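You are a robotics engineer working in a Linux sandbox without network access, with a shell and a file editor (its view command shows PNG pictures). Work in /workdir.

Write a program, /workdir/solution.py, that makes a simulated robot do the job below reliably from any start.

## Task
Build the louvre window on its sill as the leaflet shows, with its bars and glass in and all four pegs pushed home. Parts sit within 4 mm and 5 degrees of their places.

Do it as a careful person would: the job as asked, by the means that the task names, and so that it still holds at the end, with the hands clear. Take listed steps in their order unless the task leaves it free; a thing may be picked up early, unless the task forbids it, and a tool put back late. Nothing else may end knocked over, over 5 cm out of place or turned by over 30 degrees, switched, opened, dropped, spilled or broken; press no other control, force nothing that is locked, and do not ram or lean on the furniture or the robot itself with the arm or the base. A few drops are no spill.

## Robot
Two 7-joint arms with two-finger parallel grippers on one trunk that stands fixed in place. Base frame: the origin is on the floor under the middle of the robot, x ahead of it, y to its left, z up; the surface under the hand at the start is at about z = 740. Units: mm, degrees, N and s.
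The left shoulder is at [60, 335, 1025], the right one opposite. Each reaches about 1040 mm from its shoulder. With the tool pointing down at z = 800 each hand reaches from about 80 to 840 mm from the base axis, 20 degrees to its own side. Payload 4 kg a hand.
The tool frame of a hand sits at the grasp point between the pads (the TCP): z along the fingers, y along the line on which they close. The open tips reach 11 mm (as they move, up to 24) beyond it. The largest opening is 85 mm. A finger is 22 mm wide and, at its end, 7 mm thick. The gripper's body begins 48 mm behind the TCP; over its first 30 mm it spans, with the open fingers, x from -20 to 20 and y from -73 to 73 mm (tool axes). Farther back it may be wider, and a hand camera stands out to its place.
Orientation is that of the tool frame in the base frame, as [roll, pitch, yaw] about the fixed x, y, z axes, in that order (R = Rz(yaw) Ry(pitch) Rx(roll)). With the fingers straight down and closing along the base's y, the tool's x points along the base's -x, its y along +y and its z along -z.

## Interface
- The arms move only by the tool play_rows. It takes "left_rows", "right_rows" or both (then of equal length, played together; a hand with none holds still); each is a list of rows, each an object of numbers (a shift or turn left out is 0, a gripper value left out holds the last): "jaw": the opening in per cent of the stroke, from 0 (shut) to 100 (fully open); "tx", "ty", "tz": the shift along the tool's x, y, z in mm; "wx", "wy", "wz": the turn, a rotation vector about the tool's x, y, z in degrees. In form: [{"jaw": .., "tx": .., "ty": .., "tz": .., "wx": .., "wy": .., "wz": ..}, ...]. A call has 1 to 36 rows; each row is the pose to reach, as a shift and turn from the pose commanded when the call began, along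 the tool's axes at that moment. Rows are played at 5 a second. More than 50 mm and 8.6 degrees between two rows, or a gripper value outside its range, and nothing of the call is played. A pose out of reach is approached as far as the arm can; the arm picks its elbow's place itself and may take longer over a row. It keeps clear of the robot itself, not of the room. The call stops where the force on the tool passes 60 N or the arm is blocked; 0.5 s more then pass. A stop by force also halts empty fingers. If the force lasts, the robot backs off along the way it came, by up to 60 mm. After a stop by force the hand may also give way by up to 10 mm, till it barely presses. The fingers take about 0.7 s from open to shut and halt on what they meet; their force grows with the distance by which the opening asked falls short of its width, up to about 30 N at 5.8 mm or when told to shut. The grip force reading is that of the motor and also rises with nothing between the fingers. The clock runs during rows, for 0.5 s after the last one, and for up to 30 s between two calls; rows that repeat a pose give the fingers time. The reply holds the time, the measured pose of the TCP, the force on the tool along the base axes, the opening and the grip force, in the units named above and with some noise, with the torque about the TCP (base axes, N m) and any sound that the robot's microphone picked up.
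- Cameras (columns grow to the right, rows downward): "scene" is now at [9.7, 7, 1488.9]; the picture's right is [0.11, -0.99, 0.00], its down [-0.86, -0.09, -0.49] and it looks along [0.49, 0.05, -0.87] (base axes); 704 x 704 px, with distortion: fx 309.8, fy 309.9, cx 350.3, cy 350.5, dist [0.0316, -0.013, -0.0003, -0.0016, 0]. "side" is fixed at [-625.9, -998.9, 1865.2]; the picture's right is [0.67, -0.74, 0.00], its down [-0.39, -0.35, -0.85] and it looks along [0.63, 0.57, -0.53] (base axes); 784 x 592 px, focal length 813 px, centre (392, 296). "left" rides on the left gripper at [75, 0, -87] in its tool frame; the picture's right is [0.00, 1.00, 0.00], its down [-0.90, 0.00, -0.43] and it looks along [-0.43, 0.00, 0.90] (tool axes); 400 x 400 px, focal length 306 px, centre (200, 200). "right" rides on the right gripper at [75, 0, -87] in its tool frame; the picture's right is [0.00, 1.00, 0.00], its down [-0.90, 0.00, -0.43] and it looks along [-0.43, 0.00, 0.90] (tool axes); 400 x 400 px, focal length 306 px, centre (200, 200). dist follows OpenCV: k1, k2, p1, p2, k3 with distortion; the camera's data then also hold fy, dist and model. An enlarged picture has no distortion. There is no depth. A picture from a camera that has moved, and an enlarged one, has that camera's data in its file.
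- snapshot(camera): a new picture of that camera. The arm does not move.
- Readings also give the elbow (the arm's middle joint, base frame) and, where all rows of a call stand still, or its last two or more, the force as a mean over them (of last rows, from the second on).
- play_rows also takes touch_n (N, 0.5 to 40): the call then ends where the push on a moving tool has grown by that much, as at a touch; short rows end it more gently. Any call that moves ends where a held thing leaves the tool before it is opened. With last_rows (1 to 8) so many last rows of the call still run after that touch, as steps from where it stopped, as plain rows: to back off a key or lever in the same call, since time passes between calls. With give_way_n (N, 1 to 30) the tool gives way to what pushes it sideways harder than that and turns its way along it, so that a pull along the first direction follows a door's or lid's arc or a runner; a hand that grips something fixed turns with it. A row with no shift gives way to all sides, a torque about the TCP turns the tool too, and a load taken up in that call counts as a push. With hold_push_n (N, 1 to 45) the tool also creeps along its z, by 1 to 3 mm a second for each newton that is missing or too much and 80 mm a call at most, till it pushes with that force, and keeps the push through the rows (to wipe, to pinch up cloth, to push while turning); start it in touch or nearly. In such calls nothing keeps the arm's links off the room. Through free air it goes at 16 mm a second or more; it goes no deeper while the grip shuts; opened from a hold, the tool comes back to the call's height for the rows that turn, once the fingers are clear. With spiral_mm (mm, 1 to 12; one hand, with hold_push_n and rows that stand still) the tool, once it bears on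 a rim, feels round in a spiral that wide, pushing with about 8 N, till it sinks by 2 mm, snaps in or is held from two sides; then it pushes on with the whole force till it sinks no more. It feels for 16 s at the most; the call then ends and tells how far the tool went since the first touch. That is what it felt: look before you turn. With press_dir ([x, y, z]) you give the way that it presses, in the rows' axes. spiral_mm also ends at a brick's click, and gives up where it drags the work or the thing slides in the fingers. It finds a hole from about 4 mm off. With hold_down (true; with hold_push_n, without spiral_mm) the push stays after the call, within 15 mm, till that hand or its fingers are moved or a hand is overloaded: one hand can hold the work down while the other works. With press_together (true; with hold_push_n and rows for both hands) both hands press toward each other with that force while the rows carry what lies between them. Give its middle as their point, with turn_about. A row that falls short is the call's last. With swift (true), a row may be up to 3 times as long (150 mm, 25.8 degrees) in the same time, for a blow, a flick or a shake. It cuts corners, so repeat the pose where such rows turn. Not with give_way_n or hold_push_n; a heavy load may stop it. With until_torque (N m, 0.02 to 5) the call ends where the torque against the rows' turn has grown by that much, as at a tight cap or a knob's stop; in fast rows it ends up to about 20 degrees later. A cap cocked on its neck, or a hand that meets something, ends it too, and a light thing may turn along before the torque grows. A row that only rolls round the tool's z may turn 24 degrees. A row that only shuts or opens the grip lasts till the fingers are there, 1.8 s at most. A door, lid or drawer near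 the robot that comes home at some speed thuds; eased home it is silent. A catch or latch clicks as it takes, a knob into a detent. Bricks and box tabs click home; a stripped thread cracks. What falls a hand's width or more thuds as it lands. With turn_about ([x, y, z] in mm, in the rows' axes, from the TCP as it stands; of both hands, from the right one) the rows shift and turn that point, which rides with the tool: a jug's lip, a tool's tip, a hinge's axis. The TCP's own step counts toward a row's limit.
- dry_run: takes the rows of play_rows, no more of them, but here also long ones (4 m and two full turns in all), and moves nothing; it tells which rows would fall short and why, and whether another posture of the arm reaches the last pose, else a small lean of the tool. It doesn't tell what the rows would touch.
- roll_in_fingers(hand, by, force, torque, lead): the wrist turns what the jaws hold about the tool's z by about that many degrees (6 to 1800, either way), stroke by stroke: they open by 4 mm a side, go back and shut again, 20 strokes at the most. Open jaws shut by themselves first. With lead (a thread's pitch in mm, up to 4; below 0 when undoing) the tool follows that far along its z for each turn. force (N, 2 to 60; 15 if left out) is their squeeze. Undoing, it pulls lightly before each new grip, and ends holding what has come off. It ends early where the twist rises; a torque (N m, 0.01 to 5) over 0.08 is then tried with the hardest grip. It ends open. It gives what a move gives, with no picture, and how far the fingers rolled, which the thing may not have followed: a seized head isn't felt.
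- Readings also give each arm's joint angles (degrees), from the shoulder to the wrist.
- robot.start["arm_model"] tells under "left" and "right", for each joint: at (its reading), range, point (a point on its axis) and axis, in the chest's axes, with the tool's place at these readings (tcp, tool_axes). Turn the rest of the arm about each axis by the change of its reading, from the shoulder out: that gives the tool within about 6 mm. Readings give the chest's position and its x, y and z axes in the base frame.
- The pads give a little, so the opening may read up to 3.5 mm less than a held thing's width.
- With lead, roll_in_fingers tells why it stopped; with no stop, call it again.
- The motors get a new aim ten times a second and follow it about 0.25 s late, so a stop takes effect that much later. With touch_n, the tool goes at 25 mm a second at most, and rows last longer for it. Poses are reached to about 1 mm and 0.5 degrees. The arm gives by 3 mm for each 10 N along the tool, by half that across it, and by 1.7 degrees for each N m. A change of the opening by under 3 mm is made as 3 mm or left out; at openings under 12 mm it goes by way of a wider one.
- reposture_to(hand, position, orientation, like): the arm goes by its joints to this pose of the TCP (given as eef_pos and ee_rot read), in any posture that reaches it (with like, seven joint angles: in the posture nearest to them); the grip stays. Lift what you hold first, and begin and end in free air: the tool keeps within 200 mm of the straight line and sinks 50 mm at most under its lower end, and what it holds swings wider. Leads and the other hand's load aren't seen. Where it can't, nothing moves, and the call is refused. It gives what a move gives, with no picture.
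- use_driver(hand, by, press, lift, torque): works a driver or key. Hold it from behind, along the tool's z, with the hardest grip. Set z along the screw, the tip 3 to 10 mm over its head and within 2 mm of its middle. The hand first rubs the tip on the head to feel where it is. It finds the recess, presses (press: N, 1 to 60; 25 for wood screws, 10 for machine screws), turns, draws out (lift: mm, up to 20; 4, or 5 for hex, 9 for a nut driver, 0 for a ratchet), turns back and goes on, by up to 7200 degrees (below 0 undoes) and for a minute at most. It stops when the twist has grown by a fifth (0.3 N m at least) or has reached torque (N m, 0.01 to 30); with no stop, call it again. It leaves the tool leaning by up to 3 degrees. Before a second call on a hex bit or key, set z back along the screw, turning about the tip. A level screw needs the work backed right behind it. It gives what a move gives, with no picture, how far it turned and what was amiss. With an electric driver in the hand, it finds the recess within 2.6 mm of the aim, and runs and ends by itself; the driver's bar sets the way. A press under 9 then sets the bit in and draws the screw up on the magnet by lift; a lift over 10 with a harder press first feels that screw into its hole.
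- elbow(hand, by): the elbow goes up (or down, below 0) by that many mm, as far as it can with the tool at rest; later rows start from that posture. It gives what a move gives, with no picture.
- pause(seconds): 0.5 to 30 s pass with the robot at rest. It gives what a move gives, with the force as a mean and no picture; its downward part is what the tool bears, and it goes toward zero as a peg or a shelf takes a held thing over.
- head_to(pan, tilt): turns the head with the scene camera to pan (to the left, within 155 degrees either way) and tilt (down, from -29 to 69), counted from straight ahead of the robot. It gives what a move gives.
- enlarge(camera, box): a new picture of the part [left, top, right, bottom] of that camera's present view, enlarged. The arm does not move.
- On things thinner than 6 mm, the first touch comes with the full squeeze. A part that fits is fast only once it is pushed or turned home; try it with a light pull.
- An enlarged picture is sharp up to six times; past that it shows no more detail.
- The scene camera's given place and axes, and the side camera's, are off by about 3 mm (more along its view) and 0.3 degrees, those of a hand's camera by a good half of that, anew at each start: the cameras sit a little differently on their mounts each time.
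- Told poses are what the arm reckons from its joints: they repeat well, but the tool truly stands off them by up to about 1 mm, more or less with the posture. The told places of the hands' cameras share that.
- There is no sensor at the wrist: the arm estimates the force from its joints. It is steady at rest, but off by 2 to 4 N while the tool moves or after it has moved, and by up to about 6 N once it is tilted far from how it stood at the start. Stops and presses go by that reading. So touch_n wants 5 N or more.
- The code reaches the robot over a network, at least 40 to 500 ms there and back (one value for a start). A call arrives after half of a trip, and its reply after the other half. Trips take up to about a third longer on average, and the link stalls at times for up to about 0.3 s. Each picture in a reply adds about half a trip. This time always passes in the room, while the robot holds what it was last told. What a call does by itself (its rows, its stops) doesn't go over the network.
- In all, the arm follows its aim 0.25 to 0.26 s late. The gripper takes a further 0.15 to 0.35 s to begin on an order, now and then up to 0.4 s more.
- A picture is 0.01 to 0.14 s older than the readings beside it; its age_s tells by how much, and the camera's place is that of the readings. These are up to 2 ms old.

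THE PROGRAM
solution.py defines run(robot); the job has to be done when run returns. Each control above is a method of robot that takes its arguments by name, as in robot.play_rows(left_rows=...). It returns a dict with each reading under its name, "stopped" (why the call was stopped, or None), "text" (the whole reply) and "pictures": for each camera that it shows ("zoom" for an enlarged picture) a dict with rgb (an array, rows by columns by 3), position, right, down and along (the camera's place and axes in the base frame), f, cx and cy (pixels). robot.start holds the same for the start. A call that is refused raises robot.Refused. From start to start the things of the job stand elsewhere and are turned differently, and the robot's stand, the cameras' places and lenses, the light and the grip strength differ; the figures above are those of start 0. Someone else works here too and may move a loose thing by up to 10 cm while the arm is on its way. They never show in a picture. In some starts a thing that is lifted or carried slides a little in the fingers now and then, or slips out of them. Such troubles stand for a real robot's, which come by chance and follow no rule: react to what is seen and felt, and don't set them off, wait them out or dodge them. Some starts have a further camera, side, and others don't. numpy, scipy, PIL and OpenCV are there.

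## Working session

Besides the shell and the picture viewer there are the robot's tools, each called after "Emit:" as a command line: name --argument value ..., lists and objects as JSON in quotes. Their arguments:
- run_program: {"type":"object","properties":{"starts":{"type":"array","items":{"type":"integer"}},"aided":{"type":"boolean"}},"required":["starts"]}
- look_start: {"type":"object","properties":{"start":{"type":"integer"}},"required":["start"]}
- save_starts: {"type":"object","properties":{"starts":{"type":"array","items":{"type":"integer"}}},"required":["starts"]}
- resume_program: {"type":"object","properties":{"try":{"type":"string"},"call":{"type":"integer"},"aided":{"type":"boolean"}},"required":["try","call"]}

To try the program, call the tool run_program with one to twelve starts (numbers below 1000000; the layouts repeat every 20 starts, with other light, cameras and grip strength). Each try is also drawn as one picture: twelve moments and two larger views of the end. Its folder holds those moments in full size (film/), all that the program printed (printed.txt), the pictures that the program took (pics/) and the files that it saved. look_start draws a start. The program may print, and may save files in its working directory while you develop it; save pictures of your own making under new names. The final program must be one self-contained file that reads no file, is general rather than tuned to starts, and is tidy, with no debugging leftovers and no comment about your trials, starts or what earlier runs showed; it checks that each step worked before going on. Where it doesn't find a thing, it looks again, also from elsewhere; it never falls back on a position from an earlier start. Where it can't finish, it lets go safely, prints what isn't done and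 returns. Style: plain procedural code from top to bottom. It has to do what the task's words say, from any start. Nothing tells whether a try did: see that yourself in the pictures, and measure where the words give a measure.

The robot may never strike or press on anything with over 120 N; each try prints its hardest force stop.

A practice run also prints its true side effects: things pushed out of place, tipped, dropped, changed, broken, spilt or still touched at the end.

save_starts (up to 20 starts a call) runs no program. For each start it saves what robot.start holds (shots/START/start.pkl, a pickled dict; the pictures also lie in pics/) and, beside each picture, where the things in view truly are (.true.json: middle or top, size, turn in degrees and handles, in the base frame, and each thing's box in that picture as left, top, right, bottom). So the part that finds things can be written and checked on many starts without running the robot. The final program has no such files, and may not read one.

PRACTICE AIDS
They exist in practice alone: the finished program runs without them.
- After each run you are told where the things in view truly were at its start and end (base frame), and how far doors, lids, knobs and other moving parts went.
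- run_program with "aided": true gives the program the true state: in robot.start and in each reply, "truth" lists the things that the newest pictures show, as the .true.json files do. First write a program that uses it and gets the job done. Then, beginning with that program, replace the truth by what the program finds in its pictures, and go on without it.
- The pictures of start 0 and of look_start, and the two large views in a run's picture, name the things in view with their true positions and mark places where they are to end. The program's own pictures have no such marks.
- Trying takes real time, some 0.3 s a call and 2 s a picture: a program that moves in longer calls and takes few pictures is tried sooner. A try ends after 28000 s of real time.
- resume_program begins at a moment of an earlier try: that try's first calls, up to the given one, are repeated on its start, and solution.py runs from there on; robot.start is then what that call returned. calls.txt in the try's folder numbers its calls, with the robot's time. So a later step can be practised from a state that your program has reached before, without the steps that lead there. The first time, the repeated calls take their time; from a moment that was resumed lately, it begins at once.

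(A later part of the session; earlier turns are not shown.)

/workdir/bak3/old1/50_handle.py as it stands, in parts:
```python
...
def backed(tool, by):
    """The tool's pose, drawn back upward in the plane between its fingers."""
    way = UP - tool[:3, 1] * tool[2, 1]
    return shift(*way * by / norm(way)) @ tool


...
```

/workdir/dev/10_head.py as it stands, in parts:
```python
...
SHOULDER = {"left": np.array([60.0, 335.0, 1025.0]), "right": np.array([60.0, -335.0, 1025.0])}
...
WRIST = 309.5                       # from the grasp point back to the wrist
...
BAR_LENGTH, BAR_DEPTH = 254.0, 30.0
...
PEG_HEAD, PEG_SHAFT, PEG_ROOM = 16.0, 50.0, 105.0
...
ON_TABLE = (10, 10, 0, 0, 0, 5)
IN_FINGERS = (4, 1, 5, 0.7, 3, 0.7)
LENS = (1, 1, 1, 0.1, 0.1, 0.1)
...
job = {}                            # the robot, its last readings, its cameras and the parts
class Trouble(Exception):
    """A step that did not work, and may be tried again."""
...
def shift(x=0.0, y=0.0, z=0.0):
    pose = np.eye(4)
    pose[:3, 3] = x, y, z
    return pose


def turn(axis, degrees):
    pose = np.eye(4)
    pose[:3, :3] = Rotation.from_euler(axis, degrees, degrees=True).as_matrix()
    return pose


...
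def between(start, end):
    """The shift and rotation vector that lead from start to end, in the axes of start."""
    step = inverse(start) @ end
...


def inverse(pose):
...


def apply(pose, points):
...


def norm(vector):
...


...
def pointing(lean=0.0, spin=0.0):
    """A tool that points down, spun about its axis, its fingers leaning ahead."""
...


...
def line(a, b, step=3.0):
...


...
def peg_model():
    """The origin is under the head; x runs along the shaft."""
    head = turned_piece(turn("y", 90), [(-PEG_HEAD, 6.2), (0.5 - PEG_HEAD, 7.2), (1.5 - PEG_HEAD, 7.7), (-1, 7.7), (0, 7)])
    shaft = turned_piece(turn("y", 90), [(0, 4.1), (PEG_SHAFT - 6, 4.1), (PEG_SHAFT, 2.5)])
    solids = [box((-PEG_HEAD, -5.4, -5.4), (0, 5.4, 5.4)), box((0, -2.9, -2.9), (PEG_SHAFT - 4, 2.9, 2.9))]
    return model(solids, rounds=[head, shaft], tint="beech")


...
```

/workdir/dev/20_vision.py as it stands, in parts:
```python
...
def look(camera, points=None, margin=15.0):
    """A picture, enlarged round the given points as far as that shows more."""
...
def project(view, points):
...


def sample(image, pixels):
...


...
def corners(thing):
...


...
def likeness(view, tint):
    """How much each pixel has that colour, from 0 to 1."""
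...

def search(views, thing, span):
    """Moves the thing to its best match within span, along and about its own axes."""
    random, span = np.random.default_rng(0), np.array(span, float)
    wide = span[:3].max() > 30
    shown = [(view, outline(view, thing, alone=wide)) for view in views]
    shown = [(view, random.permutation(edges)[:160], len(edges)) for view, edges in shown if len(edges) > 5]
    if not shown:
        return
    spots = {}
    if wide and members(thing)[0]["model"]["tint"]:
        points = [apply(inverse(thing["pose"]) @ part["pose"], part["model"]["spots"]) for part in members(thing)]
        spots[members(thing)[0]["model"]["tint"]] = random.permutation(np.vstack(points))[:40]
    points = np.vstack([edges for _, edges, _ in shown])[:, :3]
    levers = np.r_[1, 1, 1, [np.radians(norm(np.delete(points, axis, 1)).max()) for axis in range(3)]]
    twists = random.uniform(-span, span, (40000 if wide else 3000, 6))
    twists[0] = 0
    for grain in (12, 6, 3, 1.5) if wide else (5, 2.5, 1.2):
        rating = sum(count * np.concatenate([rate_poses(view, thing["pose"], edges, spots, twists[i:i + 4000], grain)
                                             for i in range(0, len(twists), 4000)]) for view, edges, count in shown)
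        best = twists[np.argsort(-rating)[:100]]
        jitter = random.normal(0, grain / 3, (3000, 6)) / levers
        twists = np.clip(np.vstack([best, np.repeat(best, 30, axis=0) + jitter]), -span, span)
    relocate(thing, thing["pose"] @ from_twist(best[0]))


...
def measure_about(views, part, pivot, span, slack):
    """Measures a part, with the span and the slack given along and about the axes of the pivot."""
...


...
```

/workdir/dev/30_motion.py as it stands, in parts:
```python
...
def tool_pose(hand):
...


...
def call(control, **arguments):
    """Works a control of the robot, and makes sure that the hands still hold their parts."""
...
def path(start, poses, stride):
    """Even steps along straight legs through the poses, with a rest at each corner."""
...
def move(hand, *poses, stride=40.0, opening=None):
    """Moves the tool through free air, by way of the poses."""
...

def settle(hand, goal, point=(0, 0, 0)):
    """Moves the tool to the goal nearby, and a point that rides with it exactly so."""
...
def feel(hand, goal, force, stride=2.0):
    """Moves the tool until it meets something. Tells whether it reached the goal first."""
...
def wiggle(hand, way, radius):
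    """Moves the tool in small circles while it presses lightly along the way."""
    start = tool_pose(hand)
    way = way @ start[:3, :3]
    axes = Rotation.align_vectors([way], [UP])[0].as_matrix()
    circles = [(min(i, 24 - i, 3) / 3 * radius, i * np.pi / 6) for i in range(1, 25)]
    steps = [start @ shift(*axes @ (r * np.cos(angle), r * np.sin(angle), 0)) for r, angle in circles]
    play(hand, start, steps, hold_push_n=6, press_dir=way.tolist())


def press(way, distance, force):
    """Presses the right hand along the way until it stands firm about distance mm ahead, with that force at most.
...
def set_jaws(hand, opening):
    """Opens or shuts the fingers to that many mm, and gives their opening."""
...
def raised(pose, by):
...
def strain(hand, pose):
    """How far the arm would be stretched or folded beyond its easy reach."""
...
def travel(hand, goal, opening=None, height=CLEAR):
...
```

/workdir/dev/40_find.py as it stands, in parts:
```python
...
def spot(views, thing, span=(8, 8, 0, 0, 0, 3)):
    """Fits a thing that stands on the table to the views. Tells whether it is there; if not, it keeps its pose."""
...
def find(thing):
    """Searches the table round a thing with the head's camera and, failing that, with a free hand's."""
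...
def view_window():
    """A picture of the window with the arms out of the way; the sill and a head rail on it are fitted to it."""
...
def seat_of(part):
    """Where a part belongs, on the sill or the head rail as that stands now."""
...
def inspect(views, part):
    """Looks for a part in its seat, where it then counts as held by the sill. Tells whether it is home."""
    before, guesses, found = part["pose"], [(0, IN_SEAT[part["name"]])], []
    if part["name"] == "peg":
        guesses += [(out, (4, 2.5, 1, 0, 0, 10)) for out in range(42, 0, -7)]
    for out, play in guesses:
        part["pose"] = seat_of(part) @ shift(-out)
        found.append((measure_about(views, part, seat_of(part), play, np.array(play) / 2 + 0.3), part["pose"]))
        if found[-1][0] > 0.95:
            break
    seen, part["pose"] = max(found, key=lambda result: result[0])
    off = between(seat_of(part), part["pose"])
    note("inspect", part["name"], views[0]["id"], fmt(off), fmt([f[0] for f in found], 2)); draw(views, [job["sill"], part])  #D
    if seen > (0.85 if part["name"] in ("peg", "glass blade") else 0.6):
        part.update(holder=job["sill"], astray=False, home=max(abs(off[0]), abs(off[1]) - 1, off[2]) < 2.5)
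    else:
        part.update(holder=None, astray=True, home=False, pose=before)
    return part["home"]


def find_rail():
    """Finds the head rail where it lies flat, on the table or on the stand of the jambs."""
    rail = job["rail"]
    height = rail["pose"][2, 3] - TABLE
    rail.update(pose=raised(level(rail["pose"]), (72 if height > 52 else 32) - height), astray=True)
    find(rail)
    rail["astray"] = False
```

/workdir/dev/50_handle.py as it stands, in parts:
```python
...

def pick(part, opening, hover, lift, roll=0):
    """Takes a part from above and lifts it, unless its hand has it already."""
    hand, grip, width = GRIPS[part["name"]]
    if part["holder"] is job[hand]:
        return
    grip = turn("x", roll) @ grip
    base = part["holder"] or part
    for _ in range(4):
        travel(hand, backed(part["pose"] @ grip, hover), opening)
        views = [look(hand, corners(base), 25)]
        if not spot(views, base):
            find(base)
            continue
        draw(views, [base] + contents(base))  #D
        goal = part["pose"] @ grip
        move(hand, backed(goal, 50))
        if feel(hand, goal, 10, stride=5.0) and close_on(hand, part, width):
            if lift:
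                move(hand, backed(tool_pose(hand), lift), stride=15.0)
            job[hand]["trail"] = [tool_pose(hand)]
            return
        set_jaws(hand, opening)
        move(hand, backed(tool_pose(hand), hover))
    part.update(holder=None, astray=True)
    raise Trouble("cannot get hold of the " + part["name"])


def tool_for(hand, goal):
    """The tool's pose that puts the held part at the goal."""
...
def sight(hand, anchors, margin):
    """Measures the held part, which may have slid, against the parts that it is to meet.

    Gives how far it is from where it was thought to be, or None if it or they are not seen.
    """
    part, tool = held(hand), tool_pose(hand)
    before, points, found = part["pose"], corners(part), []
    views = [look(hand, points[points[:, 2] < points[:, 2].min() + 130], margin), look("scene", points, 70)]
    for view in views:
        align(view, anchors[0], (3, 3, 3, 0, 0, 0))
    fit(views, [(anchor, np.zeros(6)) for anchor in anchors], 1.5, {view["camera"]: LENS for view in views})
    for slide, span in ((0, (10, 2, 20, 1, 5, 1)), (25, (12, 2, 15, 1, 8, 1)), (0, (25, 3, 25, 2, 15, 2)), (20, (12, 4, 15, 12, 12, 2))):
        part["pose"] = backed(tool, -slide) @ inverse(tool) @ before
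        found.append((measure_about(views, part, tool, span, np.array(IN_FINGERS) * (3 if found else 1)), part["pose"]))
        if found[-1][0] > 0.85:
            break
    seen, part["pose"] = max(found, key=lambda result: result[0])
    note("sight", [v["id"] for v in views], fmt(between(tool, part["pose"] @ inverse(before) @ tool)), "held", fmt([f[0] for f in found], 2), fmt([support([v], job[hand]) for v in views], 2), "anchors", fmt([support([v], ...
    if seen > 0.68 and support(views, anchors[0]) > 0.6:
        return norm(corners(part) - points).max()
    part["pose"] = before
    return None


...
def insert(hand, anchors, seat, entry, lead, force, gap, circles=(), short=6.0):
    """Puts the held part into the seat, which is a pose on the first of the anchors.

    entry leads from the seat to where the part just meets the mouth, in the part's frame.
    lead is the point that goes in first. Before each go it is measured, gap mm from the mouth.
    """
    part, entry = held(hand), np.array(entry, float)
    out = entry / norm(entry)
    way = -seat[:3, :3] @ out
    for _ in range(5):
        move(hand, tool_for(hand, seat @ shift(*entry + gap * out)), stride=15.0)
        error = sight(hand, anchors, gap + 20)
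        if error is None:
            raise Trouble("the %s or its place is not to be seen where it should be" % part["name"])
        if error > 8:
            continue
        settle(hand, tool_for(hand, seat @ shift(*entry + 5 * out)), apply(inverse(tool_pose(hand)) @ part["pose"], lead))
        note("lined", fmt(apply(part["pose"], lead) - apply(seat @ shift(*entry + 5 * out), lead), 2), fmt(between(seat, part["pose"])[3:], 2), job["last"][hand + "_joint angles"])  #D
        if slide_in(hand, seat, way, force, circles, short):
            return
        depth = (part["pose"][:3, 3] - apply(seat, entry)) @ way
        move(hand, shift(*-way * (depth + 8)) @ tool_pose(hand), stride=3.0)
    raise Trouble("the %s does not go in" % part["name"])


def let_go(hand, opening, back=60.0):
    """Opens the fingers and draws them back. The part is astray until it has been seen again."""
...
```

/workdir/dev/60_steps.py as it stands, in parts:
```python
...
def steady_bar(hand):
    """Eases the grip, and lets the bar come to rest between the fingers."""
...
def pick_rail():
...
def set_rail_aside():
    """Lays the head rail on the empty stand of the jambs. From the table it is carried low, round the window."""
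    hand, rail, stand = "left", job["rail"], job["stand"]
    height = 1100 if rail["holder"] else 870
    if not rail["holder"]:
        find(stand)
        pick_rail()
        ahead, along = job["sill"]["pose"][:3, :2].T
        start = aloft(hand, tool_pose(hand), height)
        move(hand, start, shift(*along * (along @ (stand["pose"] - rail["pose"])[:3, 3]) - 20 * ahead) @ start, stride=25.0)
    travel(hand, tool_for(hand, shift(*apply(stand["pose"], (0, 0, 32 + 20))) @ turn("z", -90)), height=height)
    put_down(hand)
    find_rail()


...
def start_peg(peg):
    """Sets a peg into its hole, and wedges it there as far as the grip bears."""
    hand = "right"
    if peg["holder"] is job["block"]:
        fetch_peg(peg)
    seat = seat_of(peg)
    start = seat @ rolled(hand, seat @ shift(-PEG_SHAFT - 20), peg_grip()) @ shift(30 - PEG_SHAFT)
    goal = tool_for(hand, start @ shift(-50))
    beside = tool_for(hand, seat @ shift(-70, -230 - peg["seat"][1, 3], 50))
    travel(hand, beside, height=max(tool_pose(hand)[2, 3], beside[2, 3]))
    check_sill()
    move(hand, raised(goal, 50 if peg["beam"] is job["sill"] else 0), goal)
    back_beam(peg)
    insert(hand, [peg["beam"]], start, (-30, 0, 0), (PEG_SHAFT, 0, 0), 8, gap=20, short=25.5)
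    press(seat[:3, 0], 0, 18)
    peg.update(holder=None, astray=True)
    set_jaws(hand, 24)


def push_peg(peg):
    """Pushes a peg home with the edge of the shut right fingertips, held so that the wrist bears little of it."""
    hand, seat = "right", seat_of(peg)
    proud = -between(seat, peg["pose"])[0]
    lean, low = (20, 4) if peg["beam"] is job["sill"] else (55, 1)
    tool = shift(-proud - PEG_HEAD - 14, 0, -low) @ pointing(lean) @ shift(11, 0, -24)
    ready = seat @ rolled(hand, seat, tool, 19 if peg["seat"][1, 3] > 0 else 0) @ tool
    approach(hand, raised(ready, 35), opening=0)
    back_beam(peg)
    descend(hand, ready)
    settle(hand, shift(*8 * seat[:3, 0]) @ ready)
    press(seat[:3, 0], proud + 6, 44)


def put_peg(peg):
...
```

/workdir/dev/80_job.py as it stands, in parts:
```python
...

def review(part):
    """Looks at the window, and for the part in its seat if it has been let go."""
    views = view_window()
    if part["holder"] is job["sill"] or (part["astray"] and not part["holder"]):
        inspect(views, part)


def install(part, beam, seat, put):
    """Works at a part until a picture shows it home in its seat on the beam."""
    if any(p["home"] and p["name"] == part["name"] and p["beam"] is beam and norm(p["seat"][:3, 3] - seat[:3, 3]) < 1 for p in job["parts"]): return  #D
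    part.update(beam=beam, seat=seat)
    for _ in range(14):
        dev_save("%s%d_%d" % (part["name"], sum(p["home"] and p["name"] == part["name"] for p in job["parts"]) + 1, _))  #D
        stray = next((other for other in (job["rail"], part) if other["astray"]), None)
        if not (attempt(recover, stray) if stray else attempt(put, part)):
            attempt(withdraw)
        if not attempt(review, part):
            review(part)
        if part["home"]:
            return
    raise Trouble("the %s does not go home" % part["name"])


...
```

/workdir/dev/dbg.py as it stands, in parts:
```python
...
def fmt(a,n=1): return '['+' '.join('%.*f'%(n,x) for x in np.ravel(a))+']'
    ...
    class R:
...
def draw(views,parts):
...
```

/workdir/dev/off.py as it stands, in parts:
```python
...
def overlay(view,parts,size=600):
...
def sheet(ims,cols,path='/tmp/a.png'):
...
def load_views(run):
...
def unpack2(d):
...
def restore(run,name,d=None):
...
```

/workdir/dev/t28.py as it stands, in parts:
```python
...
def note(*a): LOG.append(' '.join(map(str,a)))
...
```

```bash
cd /workdir; grep -H "inspect peg" runs/04*/log.txt | cut -c6-140 | sed 's/log.txt://' | awk 'NR<75'; grep -H "inspect jamb\|inspect head" runs/04*/log.txt | cut -c6-140| sed 's/log.txt://'
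```

```text
040_start61/210 inspect peg 210 [-9.7 -0.4 0.3 -0.0 0.0 1.5] [0.74 0.44 0.42 0.60 0.64 1.00]
040_start61/248 inspect peg 248 [-0.1 -0.5 -0.1 -0.0 -0.0 0.0] [0.98]
040_start61/280 inspect peg 280 [-8.4 0.5 0.5 -0.0 0.0 -1.3] [0.72 0.30 0.32 0.43 0.71 1.00]
040_start61/314 inspect peg 314 [-0.1 -0.4 0.0 -0.0 -0.0 0.0] [1.00]
040_start61/450 inspect peg 450 [-4.3 -0.4 -0.6 -0.0 -0.0 0.0] [1.00]
040_start61/461 inspect peg 461 [-4.3 -0.4 -0.6 0.0 -0.0 0.0] [1.00]
040_start61/472 inspect peg 472 [-4.3 -0.4 -0.6 -0.0 -0.0 0.0] [1.00]
040_start61/479 inspect peg 479 [-4.3 -0.4 -0.6 0.0 -0.0 0.0] [1.00]
040_start61/490 inspect peg 490 [-4.3 -0.4 -0.6 -0.0 -0.0 0.0] [1.00]
040_start61/501 inspect peg 501 [-4.3 -0.4 -0.6 0.0 -0.0 0.0] [1.00]
040_start61/512 inspect peg 512 [-4.3 -0.4 -0.6 0.0 -0.0 0.0] [1.00]
040_start61/523 inspect peg 523 [-4.3 -0.4 -0.6 0.0 -0.0 0.0] [1.00]
040_start61/534 inspect peg 534 [-4.3 -0.4 -0.6 0.0 -0.0 0.0] [1.00]
040_start77/201 inspect peg 201 [-39.8 0.2 0.2 -0.0 0.0 0.2] [0.58 1.00]
040_start77/243 inspect peg 243 [-0.6 0.2 -0.0 0.0 -0.0 -0.0] [1.00]
040_start77/280 inspect peg 280 [-31.1 0.2 0.3 -0.0 0.0 -0.3] [0.49 0.71 0.97]
040_start77/319 inspect peg 319 [-0.3 0.3 -0.1 0.0 -0.0 -0.0] [1.00]
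040_start77/448 inspect peg 448 [-5.6 0.1 -0.7 0.0 -0.0 0.0] [1.00]
040_start77/459 inspect peg 459 [-5.6 0.1 -0.7 0.0 -0.0 0.0] [1.00]
040_start77/470 inspect peg 470 [-5.6 0.1 -0.7 0.0 -0.0 0.0] [1.00]
040_start77/481 inspect peg 481 [-5.6 0.1 -0.7 0.0 -0.0 0.0] [1.00]
040_start77/492 inspect peg 492 [-5.6 0.1 -0.7 0.0 -0.0 -0.0] [1.00]
040_start77/503 inspect peg 503 [-5.6 0.1 -0.7 0.0 -0.0 0.0] [1.00]
040_start77/514 inspect peg 514 [-5.6 0.1 -0.7 0.0 -0.0 0.0] [1.00]
040_start77/525 inspect peg 525 [-5.6 0.1 -0.7 0.0 -0.0 0.0] [1.00]
040_start77/536 inspect peg 536 [-5.6 0.1 -0.7 0.0 -0.0 0.0] [1.00]
040_start79/216 inspect peg 216 [-36.5 0.8 0.5 0.0 0.0 -0.5] [0.67 1.00]
040_start79/258 inspect peg 258 [0.9 -0.1 0.1 0.0 0.0 0.0] [0.93 0.24 0.16 0.26 0.33 0.52 0.73]
040_start79/295 inspect peg 295 [-37.8 4.4 0.3 0.0 0.0 -5.3] [0.53 1.00]
040_start79/304 inspect peg 304 [-37.8 4.4 0.3 0.0 0.0 -5.2] [0.65 0.99]
040_start79/313 inspect peg 313 [-37.8 4.5 0.3 0.0 0.0 -5.2] [0.67 0.99]
040_start79/322 inspect peg 322 [-37.8 4.4 0.3 0.0 0.0 -5.2] [0.47 0.99]
040_start79/331 inspect peg 331 [-37.9 4.4 0.3 0.0 0.0 -5.2] [0.53 0.99]
040_start79/340 inspect peg 340 [-37.8 4.4 0.3 0.0 0.0 -5.2] [0.44 0.99]
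040_start79/349 inspect peg 349 [-37.8 4.4 0.3 0.0 0.0 -5.2] [0.45 0.99]
040_start79/358 inspect peg 358 [-37.8 4.4 0.3 0.0 0.0 -5.2] [0.49 0.99]
040_start79/367 inspect peg 367 [-37.8 4.4 0.3 0.0 0.0 -5.2] [0.49 0.99]
043_start66/271 inspect peg 271 [-37.6 0.1 0.4 -0.0 0.0 0.2] [0.67 1.00]
043_start66/313 inspect peg 313 [-0.2 -0.1 -0.0 -0.0 -0.0 0.0] [1.00]
043_start66/435 inspect peg 435 [-40.0 1.2 0.1 0.0 0.0 -1.1] [0.67 1.00]
043_start66/474 inspect peg 474 [-1.2 0.7 0.4 0.0 0.0 -1.5] [0.93 0.31 0.52 0.47 0.42 0.73 1.00]
045_start22/223 inspect peg 223 [-37.9 -0.1 0.3 0.0 0.0 0.4] [0.55 0.99]
045_start22/265 inspect peg 265 [-0.0 -0.2 -0.0 0.0 -0.0 0.0] [1.00]
045_start22/301 inspect peg 301 [-38.3 0.6 0.3 -0.0 0.0 -0.7] [0.58 1.00]
045_start22/341 inspect peg 341 [-0.1 0.3 -0.1 0.0 -0.0 -0.0] [1.00]
045_start22/500 inspect peg 500 [-38.6 0.2 0.4 -0.0 0.0 0.3] [0.64 1.00]
045_start22/537 inspect peg 537 [-0.8 0.3 -0.1 -0.0 -0.0 -0.0] [1.00]
045_start22/571 inspect peg 571 [-39.4 0.6 0.3 0.0 0.0 -0.9] [0.63 1.00]
045_start22/606 inspect peg 606 [-1.0 0.8 -0.3 -0.0 -0.0 -0.0] [1.00]
045_start55/221 inspect peg 221 [-40.8 0.6 0.1 0.0 0.0 -0.4] [0.52 0.96]
045_start55/264 inspect peg 264 [-0.3 -0.1 -0.1 -0.0 -0.0 0.0] [1.00]
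045_start55/299 inspect peg 299 [-38.3 0.5 0.3 0.0 0.0 -0.4] [0.62 1.00]
045_start55/339 inspect peg 339 [-0.4 0.1 -0.0 -0.0 -0.0 -0.0] [1.00]
045_start71/236 inspect peg 236 [-38.6 -0.6 0.3 -0.0 0.0 0.8] [0.47 1.00]
045_start71/282 inspect peg 282 [0.8 -0.1 0.0 0.0 0.0 0.0] [1.00]
045_start71/317 inspect peg 317 [-40.1 1.3 0.1 0.0 0.0 -1.2] [0.67 1.00]
045_start71/358 inspect peg 358 [-0.2 0.7 -0.1 0.0 -0.0 -0.0] [1.00]
045_start71/609 inspect peg 609 [-2.4 -0.6 -0.4 0.0 -0.0 0.0] [1.00]
045_start71/642 inspect peg 642 [-37.9 1.7 0.5 -0.0 0.1 -1.5] [0.74 1.00]
045_start71/675 inspect peg 675 [-0.0 0.5 -0.1 -0.0 0.0 -0.0] [1.00]
045_start72/270 inspect peg 270 [-41.9 0.1 -0.0 -0.0 0.0 -0.2] [0.56 0.99]
045_start72/312 inspect peg 312 [0.3 0.8 0.1 0.0 0.0 -0.0] [0.84 0.12 0.32 0.27 0.37 0.58 0.82]
040_start61/144 inspect jamb 144 [-0.1 0.4 -1.9 -0.2 0.5 -0.3] [0.90]
040_start61/161 inspect jamb 161 [-0.0 -0.0 -1.1 -0.0 0.3 -0.3] [0.89]
040_start61/419 inspect head rail 419 [0.8 -0.4 -0.3 -0.0 -0.1 -0.0] [1.00]
040_start77/147 inspect jamb 147 [-0.0 -0.0 -2.0 -0.2 0.6 0.1] [0.84]
040_start77/165 inspect jamb 165 [-0.1 -0.4 -1.0 0.1 0.3 -0.3] [0.85]
040_start77/418 inspect head rail 418 [0.9 -0.8 -0.1 -0.0 -0.1 -0.0] [0.99]
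040_start78/181 inspect jamb 181 [-0.1 0.4 -1.3 -0.1 0.4 -0.1] [0.87]
040_start78/199 inspect jamb 199 [-0.1 -0.3 -1.5 0.1 0.4 -0.4] [0.84]
040_start79/143 inspect jamb 143 [-0.2 0.4 -1.0 -0.1 0.3 -0.4] [0.90]
040_start79/160 inspect jamb 160 [0.0 -0.4 0.4 -0.1 -0.1 -0.2] [0.94]
041_start62/300 inspect jamb 300 [-0.1 0.0 -1.7 -0.1 0.4 0.0] [0.84]
041_start62/315 inspect jamb 315 [-0.4 -0.4 -10.0 0.8 -0.4 0.2] [0.28]
041_start62/368 inspect jamb 368 [-0.4 -0.5 -10.0 1.0 -0.4 0.2] [0.26]
041_start64/188 inspect jamb 188 [-0.0 0.0 -1.4 -0.1 0.4 -0.1] [0.83]
041_start64/203 inspect jamb 203 [0.1 0.1 -0.6 -0.5 -0.3 0.1] [0.26]
041_start64/256 inspect jamb 256 [0.1 0.1 -0.4 0.2 -0.4 -0.1] [0.25]
041_start65/224 inspect jamb 224 [-0.0 0.2 -1.7 -0.1 0.3 -0.3] [0.90]
041_start65/239 inspect jamb 239 [-0.1 -0.1 -3.9 1.1 -0.3 -0.1] [0.27]
043_start66/217 inspect jamb 217 [-0.2 0.5 -1.5 -0.1 0.4 -0.1] [0.87]
043_start66/235 inspect jamb 235 [-0.1 -0.4 -0.9 0.0 0.3 -0.1] [0.87]
043_start68/197 inspect jamb 197 [-0.1 0.4 -1.6 -0.1 0.5 0.0] [0.85]
043_start68/215 inspect jamb 215 [-0.2 -0.4 -0.9 -0.0 0.3 0.8] [0.88]
045_start22/144 inspect jamb 144 [-0.2 0.2 -1.9 -0.1 0.6 -0.3] [0.85]
045_start22/166 inspect jamb 166 [-0.2 -0.6 -0.6 -0.0 0.2 0.5] [0.88]
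045_start22/467 inspect head rail 467 [0.3 0.1 -0.6 -0.0 -0.1 0.1] [0.99]
045_start55/144 inspect jamb 144 [-0.1 0.3 -0.8 -0.1 0.3 -0.3] [0.89]
045_start55/163 inspect jamb 163 [-0.0 -0.0 -0.8 -0.2 0.3 0.0] [0.92]
045_start71/142 inspect jamb 142 [0.2 -0.5 0.9 -0.3 0.0 0.1] [0.12]
045_start71/181 inspect jamb 181 [-0.2 0.5 -1.0 -0.1 0.3 -0.4] [0.91]
045_start71/198 inspect jamb 198 [0.0 -0.0 -0.7 -0.1 0.2 -0.2] [0.91]
045_start71/578 inspect head rail 578 [-0.2 0.2 -0.3 0.0 -0.1 0.0] [0.99]
045_start72/177 inspect jamb 177 [0.2 0.1 3.3 0.2 -0.8 0.6] [0.74]
045_start72/193 inspect jamb 193 [-0.0 0.3 -1.8 -0.1 0.4 0.2] [0.83]
045_start72/213 inspect jamb 213 [-0.1 -0.3 -0.9 0.0 0.3 -0.4] [0.83]
```

```bash
cd /workdir; cat > /tmp/v5.py <<'EOF'
exec(open('/workdir/dev/off.py').read())
ims=[]
for run,name,i,kind in(('045_start72','peg1_1',312,'peg'),('040_start79','peg1_1',258,'peg'),('045_start72','jamb1_0',177,'jamb')):
    V=load_views(run); restore(run,name,V[i]); v=unpack2(V[i]); spot([v],job['sill'])
    part=[p for p in job['parts'] if p['name']==kind and 'seat' in p][0]; part['holder']=None
    inspect([v],part)
    if part['astray']: part['pose']=seat_of(part)@shift(.3,.8,.1)
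    k=6 if kind=='peg' else 2.2
    im=overlay(v,[part],int(v['size']*k)); u=(project(v,corners(part).mean(0))*k).astype(int); im=cv2.copyMakeBorder(im,400,400,400,400,0)
    ims.append(im[u[1]+50:u[1]+750,u[0]+150:u[0]+650])
sheet(ims,3)
EOF
python /tmp/v5.py
```

```text
spot sill [312] [542.6 50.3 780.0][0.00 -0.00 0.80] [-0.0 -0.8 0.0 0.0 -0.0 0.4] 0.91
inspect peg 312 [0.3 0.8 0.1 0.0 0.0 -0.0] [0.88 0.15 0.18 0.40 0.37 0.58 0.87]
spot sill [258] [582.2 58.3 780.0][0.00 0.00 -5.37] [4.6 -1.9 0.0 0.0 -0.0 1.5] 0.94
inspect peg 258 [0.8 -0.0 0.1 0.0 0.0 0.0] [0.93 0.25 0.26 0.23 0.44 0.70 0.77]
spot sill [177] [541.9 50.9 780.0][0.00 -0.00 0.65] [-0.1 -0.1 0.0 -0.0 -0.0 0.0] 0.99
inspect jamb 177 [-0.0 0.4 -0.8 -0.0 0.2 -0.2] [0.83]
```

View /tmp/a.png

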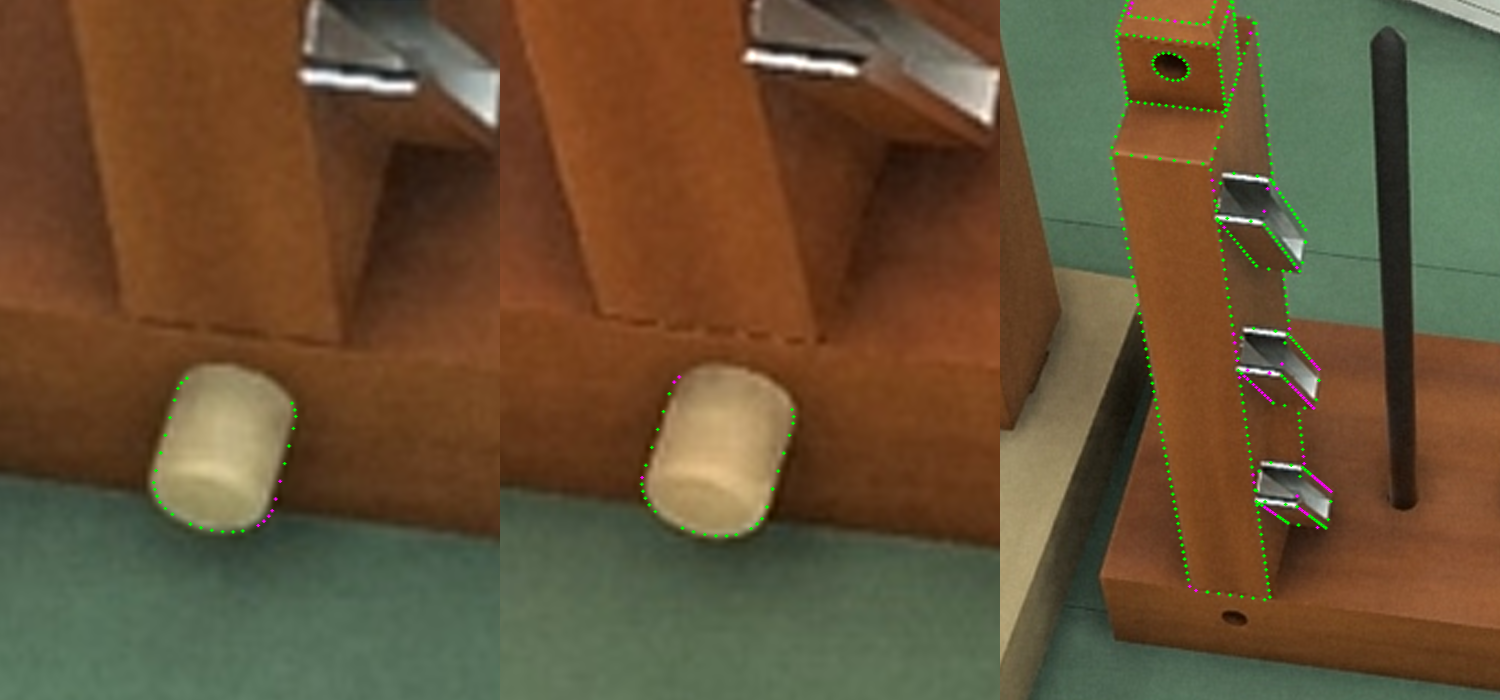

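```bash
cd /workdir; cat > /tmp/e.py <<'EOF'
import sys; sys.path.insert(0,'/workdir'); from sub import *
between('10_head.py','IN_FINGERS =','GAMMA','''IN_FINGERS = (4, 1.5, 5, 0.7, 3, 0.7)
LENS = (1, 1, 1, 0.1, 0.1, 0.1)
# The ways in which each kind of part may stand in its seat: how far out to the front, and with what play.
IN_SEAT = {"bar": [(0, (0, 0, 0, 1.8, 1.8, 0))],
           "jamb": [(0, (1, 1, 1.5, 1, 1, 1)), (0, (1, 1, 14, 1, 1, 1))],
           "peg": [(0, (4, 1.5, 1, 0, 0, 4))] + [(out, (4, 2.5, 1, 0, 0, 10)) for out in range(42, 0, -7)],
           "glass blade": [(0, (4, 3, 0, 0, 2, 1))],
           "head rail": [(0, (5, 4, 2, 0.5, 1, 1)), (0, (5, 4, 16, 3.5, 2, 1))]}

''')
sub('10_head.py','rounds=[head, shaft], tint="beech")','rounds=[head, shaft], spots=[line((-PEG_HEAD, 0, 0), (-4, 0, 0))], tint="beech")')
sub('20_vision.py','''def search(views''','''def coloured(view, part):
    """The share of the part's spots that have its colour in the view."""
    pixels = project(view, apply(part["pose"], part["model"]["spots"]))
    return sample(likeness(view, part["model"]["tint"]), pixels[None]).mean()


def search(views''')
between('40_find.py','    before, guesses, found =','def find_rail','''    before, found = part["pose"], []
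    for out, play in IN_SEAT[part["name"]]:
        part["pose"] = seat_of(part) @ shift(-out)
        found.append((measure_about(views, part, seat_of(part), play, np.array(play) / 2 + 0.3), part["pose"]))
        if found[-1][0] > 0.95:
            break
    seen, part["pose"] = max(found, key=lambda result: result[0])
    off = between(seat_of(part), part["pose"])
    note("inspect", part["name"], views[0]["id"], fmt(off), fmt([f[0] for f in found], 2), part["name"] == "bar" or "%.2f" % coloured(views[0], part)); draw(views, [job["sill"], part])  #D
    if seen > 0.6 and (part["name"] not in ("peg", "glass blade") or coloured(views[0], part) > 0.55):
        part.update(holder=job["sill"], astray=False, home=max(abs(off[0]), abs(off[1]) - 1, off[2]) < 2.5 and not part.get("loose"))
    else:
        part.update(holder=None, astray=True, home=False, pose=before)
    return part["home"]


''')
sub('60_steps.py','''    peg.update(holder=None, astray=True)
''','''    peg.update(holder=None, astray=True, loose=True)
''')
sub('60_steps.py','''    press(seat[:3, 0], proud + 6, 44)
''','''    press(seat[:3, 0], proud + 6, 44)
    peg["loose"] = False
''')
between('80_job.py','def review','def install','''def review(part):
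    """Looks at the window, and for the part in its seat if it has been let go. One that does not seem home gets a second look."""
    views = view_window()
    if (part["holder"] is job["sill"] or (part["astray"] and not part["holder"])) and not inspect(views, part):
        inspect(view_window(), part)


''')
sub('50_handle.py','((0, (10, 2, 20, 1, 5, 1)), (25, (12, 2, 15, 1, 8, 1)),','((0, (10, 3, 20, 1, 5, 1)), (25, (12, 3, 15, 1, 8, 1)),')
sub('60_steps.py','''    height = 1100 if rail["holder"] else 870
    if not rail["holder"]:
        find(stand)
        pick_rail()
''','''    low = not rail["holder"]
    height = 870 if low else 1100
    if rail["holder"] is not job[hand]:
        find(stand)
        pick_rail()
    if low:
''')
sub('50_handle.py','''def pick(part''','''def draw_out(hand, step):
    """Draws the held part out of the window by a step. If it is so fast that the window would come along, it is let go."""
    start, trail = tool_pose(hand), list(job[hand]["trail"])
    for _ in range(3):
        if feel(hand, shift(*step) @ start, 12, stride=3.0) and norm(job["last"][hand + "_force"]) < 15:
            job[hand]["trail"] = trail
            return
        move(hand, start, stride=3.0)
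        wiggle(hand, step / norm(step), 2)
    move(hand, start, stride=3.0)
    let_go(hand, job[hand]["width"] + 15)
    raise Trouble("a part is stuck in the window")


def pick(part''')
sub('50_handle.py','''            if lift:
                move(hand, backed(tool_pose(hand), lift), stride=15.0)
''','''            if base is job["sill"]:
                draw_out(hand, lift * part["pose"][:3, 2])
            elif lift:
                move(hand, backed(tool_pose(hand), lift), stride=15.0)
''')
sub('50_handle.py','''        depth = (part["pose"][:3, 3] - apply(seat, entry)) @ way
        move(hand, shift(*-way * (depth + 8)) @ tool_pose(hand), stride=3.0)
''','''        draw_out(hand, way * ((apply(seat, entry + gap * out) - part["pose"][:3, 3]) @ way))
        job[hand]["trail"] = trail
''')
sub('50_handle.py','''        settle(hand, tool_for(hand, seat @ shift(*entry + 5''','''        trail = list(job[hand]["trail"])
        settle(hand, tool_for(hand, seat @ shift(*entry + 5''')
sub('50_handle.py','''    start, trail = tool_pose(hand), list(job[hand]["trail"])
''','''    start = tool_pose(hand)
''')
sub('50_handle.py','''            job[hand]["trail"] = trail
            return
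''','''            return
''')
EOF
python /tmp/e.py; cat > /tmp/hook.py <<'EOF'
def dev_hook():
    hand='right'; R=np.random.default_rng(1)
    def leans():
        views=view_window(); out=[]
        for bar in job['bars']:
            inspect(views,bar); top=seat_of(bar)@shift(z=BAR_LENGTH); out.append((bar,top,apply(bar['pose'],(0,0,BAR_LENGTH))-top[:3,3]))
        return out
    def slow(a,b): call('play_rows',right_rows=[{'jaw':float(w/.85)} for w in np.linspace(a,b,int(abs(a-b)/3)+1)[1:] for _ in range(2)])
    def go(bar,top,lean,var,to=np.zeros(3)):
        up=top@shift(-5,0,4)@pointing(22)
        if var==3:
            a=np.degrees(np.arctan2(lean[1],lean[0]))+90; a=(a+120)%180-120
            up=min([shift(*top[:3,3])@turn('z',a)@shift(-5*np.sign(l),0,4)@pointing(l) for l in(22,-22)],key=lambda t:norm(apply(t,(0,0,-WRIST))-SHOULDER[hand]))
            if strain(hand,up)>25: return
            travel(hand,backed(up,30),30,height=1045); settle(hand,up); slow(30,15); set_jaws(hand,0)
        else:
            at=shift(*lean)@up if var==0 else bar['pose']@inverse(seat_of(bar))@up
            travel(hand,backed(at,30),24,height=1045); settle(hand,at)
            if var==4: slow(24,15)
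            set_jaws(hand,0)
            if var==2:
                f=seat_of(bar); move(hand,*[f@turn('y',a)@inverse(f)@up for a in(.8,-.6,.4,-.2)],stride=3.)
            settle(hand,shift(*to)@raised(up,0 if var==4 else -0.5))
        steady_bar(hand); set_jaws(hand,24); move(hand,backed(tool_pose(hand),30),stride=15.0)
    L=leans()
    for rnd in range(16):
        var=(1,4,3,2)[rnd%4]
        for bar,top,lean in L:
            if norm(lean[:2])<2.5:
                a=R.uniform(0,6.28); go(bar,top,lean,0,6*np.array([np.cos(a),np.sin(a),0]))
        L=leans()
        for bar,top,lean in L: go(bar,top,lean,var)
        L2=leans(); print(var,*['%s>%s'%(fmt(a[2][:2],0),fmt(b[2][:2],0) if norm(b[2][:2])>2.5 else 'UP') for a,b in zip(L,L2)]); L=L2
    raise SystemExit
def build(): pass
EOF
sed -i 's/    raise SystemExit//' /tmp/hook.py; ./build.sh /workdir/runs/045_start55/job_head_rail1_0.pkl /tmp/hook.py
```

```text
1921 solution.py
```

Emit:
resume_program --try "045_start55" --call 398

```text
start 55: the program ran to its end; ended at 2874 s after 1025 calls; force stops 0; side effects: none; picture: runs/046_start55/film.png
truly, at the start (base frame, mm): window sill middle [559.0, 60.0, 760.0], turned -98.0 degrees; left jamb middle [445.0, 321.0, 885.0], turned -96.0 degrees; right jamb middle [566.0, 321.0, 885.0], turned -96.0 degrees; burglar bar middle [396.0, -219.0, 875.0], turned -91.0 degrees; burglar bar middle [439.0, -214.0, 875.0], turned -91.0 degrees; burglar bar middle [480.0, -219.0, 875.0], turned -91.0 degrees; burglar bar middle [523.0, -215.0, 875.0], turned -91.0 degrees; burglar bar middle [564.0, -220.0, 875.0], turned -91.0 degrees; glass blade middle [571.0, 499.0, 788.0], turned -3.0 degrees; glass blade middle [569.0, 463.0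, 788.0], turned -3.0 degrees; glass blade middle [567.0, 427.0, 788.0], turned -3.0 degrees; head rail middle [396.0, 74.0, 756.0], turned -82.0 degrees; frame peg middle [620.0, -301.0, 763.0], turned -95.0 degrees; frame peg middle [617.0, -333.0, 763.0], turned -95.0 degrees; frame peg middle [614.0, -365.0, 763.0], turned -95.0 degrees; frame peg middle [611.0, -397.0, 763.0], turned -95.0 degrees
truly, at the end (base frame, mm): window sill middle [561.0, 60.0, 760.0], turned -98.0 degrees; left jamb middle [546.0, 195.0, 885.0], turned -98.0 degrees; right jamb middle [511.0, -67.0, 885.0], turned -98.0 degrees; burglar bar middle [562.0, 148.0, 877.0], turned -74.0 degrees; burglar bar middle [552.0, 104.0, 877.0], turned -84.0 degrees; burglar bar middle [546.0, 61.0, 877.0], turned -80.0 degrees; burglar bar middle [543.0, 18.0, 877.0], turned -90.0 degrees; burglar bar middle [534.0, -26.0, 877.0], turned -89.0 degrees; glass blade middle [516.0, 66.0, 951.0], turned -98.0 degrees; glass blade middle [516.0, 66.0, 885.0], turned -98.0 degrees; glass blade middle [516.0, 66.0, 819.0], turned -98.0 degrees; head rail middle [507.0, 321.0, 796.0], turned -180.0 degrees; frame peg middle [620.0, -302.0, 763.0], turned -95.0 degrees; frame peg middle [617.0, -334.0, 763.0], turned -95.0 degrees; frame peg middle [498.0, -71.0, 765.0], turned -97.0 degrees; frame peg middle [535.0, 203.0, 765.0], turned -98.0 degrees
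1 [6 3]>[-4 0] [5 -5]>[-5 -0] [6 -0]>UP [-6 0]>[-6 -5] [7 -0]>[6 -6]
4 [-4 0]>[-5 -3] [-5 -0]>[-4 5] [6 -2]>[-5 3] [-6 -5]>[-6 -4] [6 -6]>[-6 -1]
3 [-5 -3]>[-5 -3] [-4 5]>UP [-5 2]>[-4 -4] [-6 -4]>UP [-6 -1]>[5 -6]
2 [-5 -3]>UP [6 5]>UP [-4 -4]>[1 5] [6 -2]>[5 2] [5 -6]>[7 1]
1 [-3 6]>UP [-5 3]>[-5 -2] [1 5]>UP [5 2]>[-6 1] [7 1]>[7 -0]
4 [3 -5]>[-5 0] [-5 -2]>[-5 -2] [-5 3]>[-5 1] [-6 1]>[7 -1] [0 0]>[7 -1]
3 [-5 0]>UP [-5 -2]>[-3 4] [-5 1]>[6 -2] [7 -1]>[0 -6] [7 -1]>[-2 4]
2 [-5 -2]>UP [-3 4]>[-5 0] [6 -2]>[6 -0] [0 -6]>[7 -1] [-2 4]>[7 -1]
1 [6 2]>[6 3] [-5 0]>UP [6 -0]>UP [7 -1]>UP [7 -1]>[-4 -1]
4 [6 3]>[-4 -2] [-1 -5]>[-4 1] [-5 -2]>[-5 0] [-3 6]>UP [7 -0]>[-6 -0]
3 [-4 -2]>[-4 -2] [-4 1]>UP [-5 0]>UP [1 -6]>UP [-6 -0]>[7 -0]
2 [1 0]>[6 1] [-0 6]>UP [-5 1]>UP [8 6]>[7 2] [7 -0]>[-6 -1]
1 [6 1]>UP [-5 3]>[-5 0] [2 5]>UP [7 2]>[-3 -5] [-6 -1]>[5 2]
4 [-1 6]>UP [-5 0]>[-5 -1] [-1 -5]>UP [-3 -5]>UP [5 2]>[7 -2]
3 [-2 6]>[5 3] [-5 -1]>[-6 -3] [-5 0]>[0 -5] [6 -1]>UP [7 -2]>[0 5]
2 [5 3]>[5 -1] [-6 -4]>[-5 -2] [0 -5]>[-5 -2] [6 -1]>UP [0 5]>[-4 -1]
Not in place: head rail, peg, peg.
```

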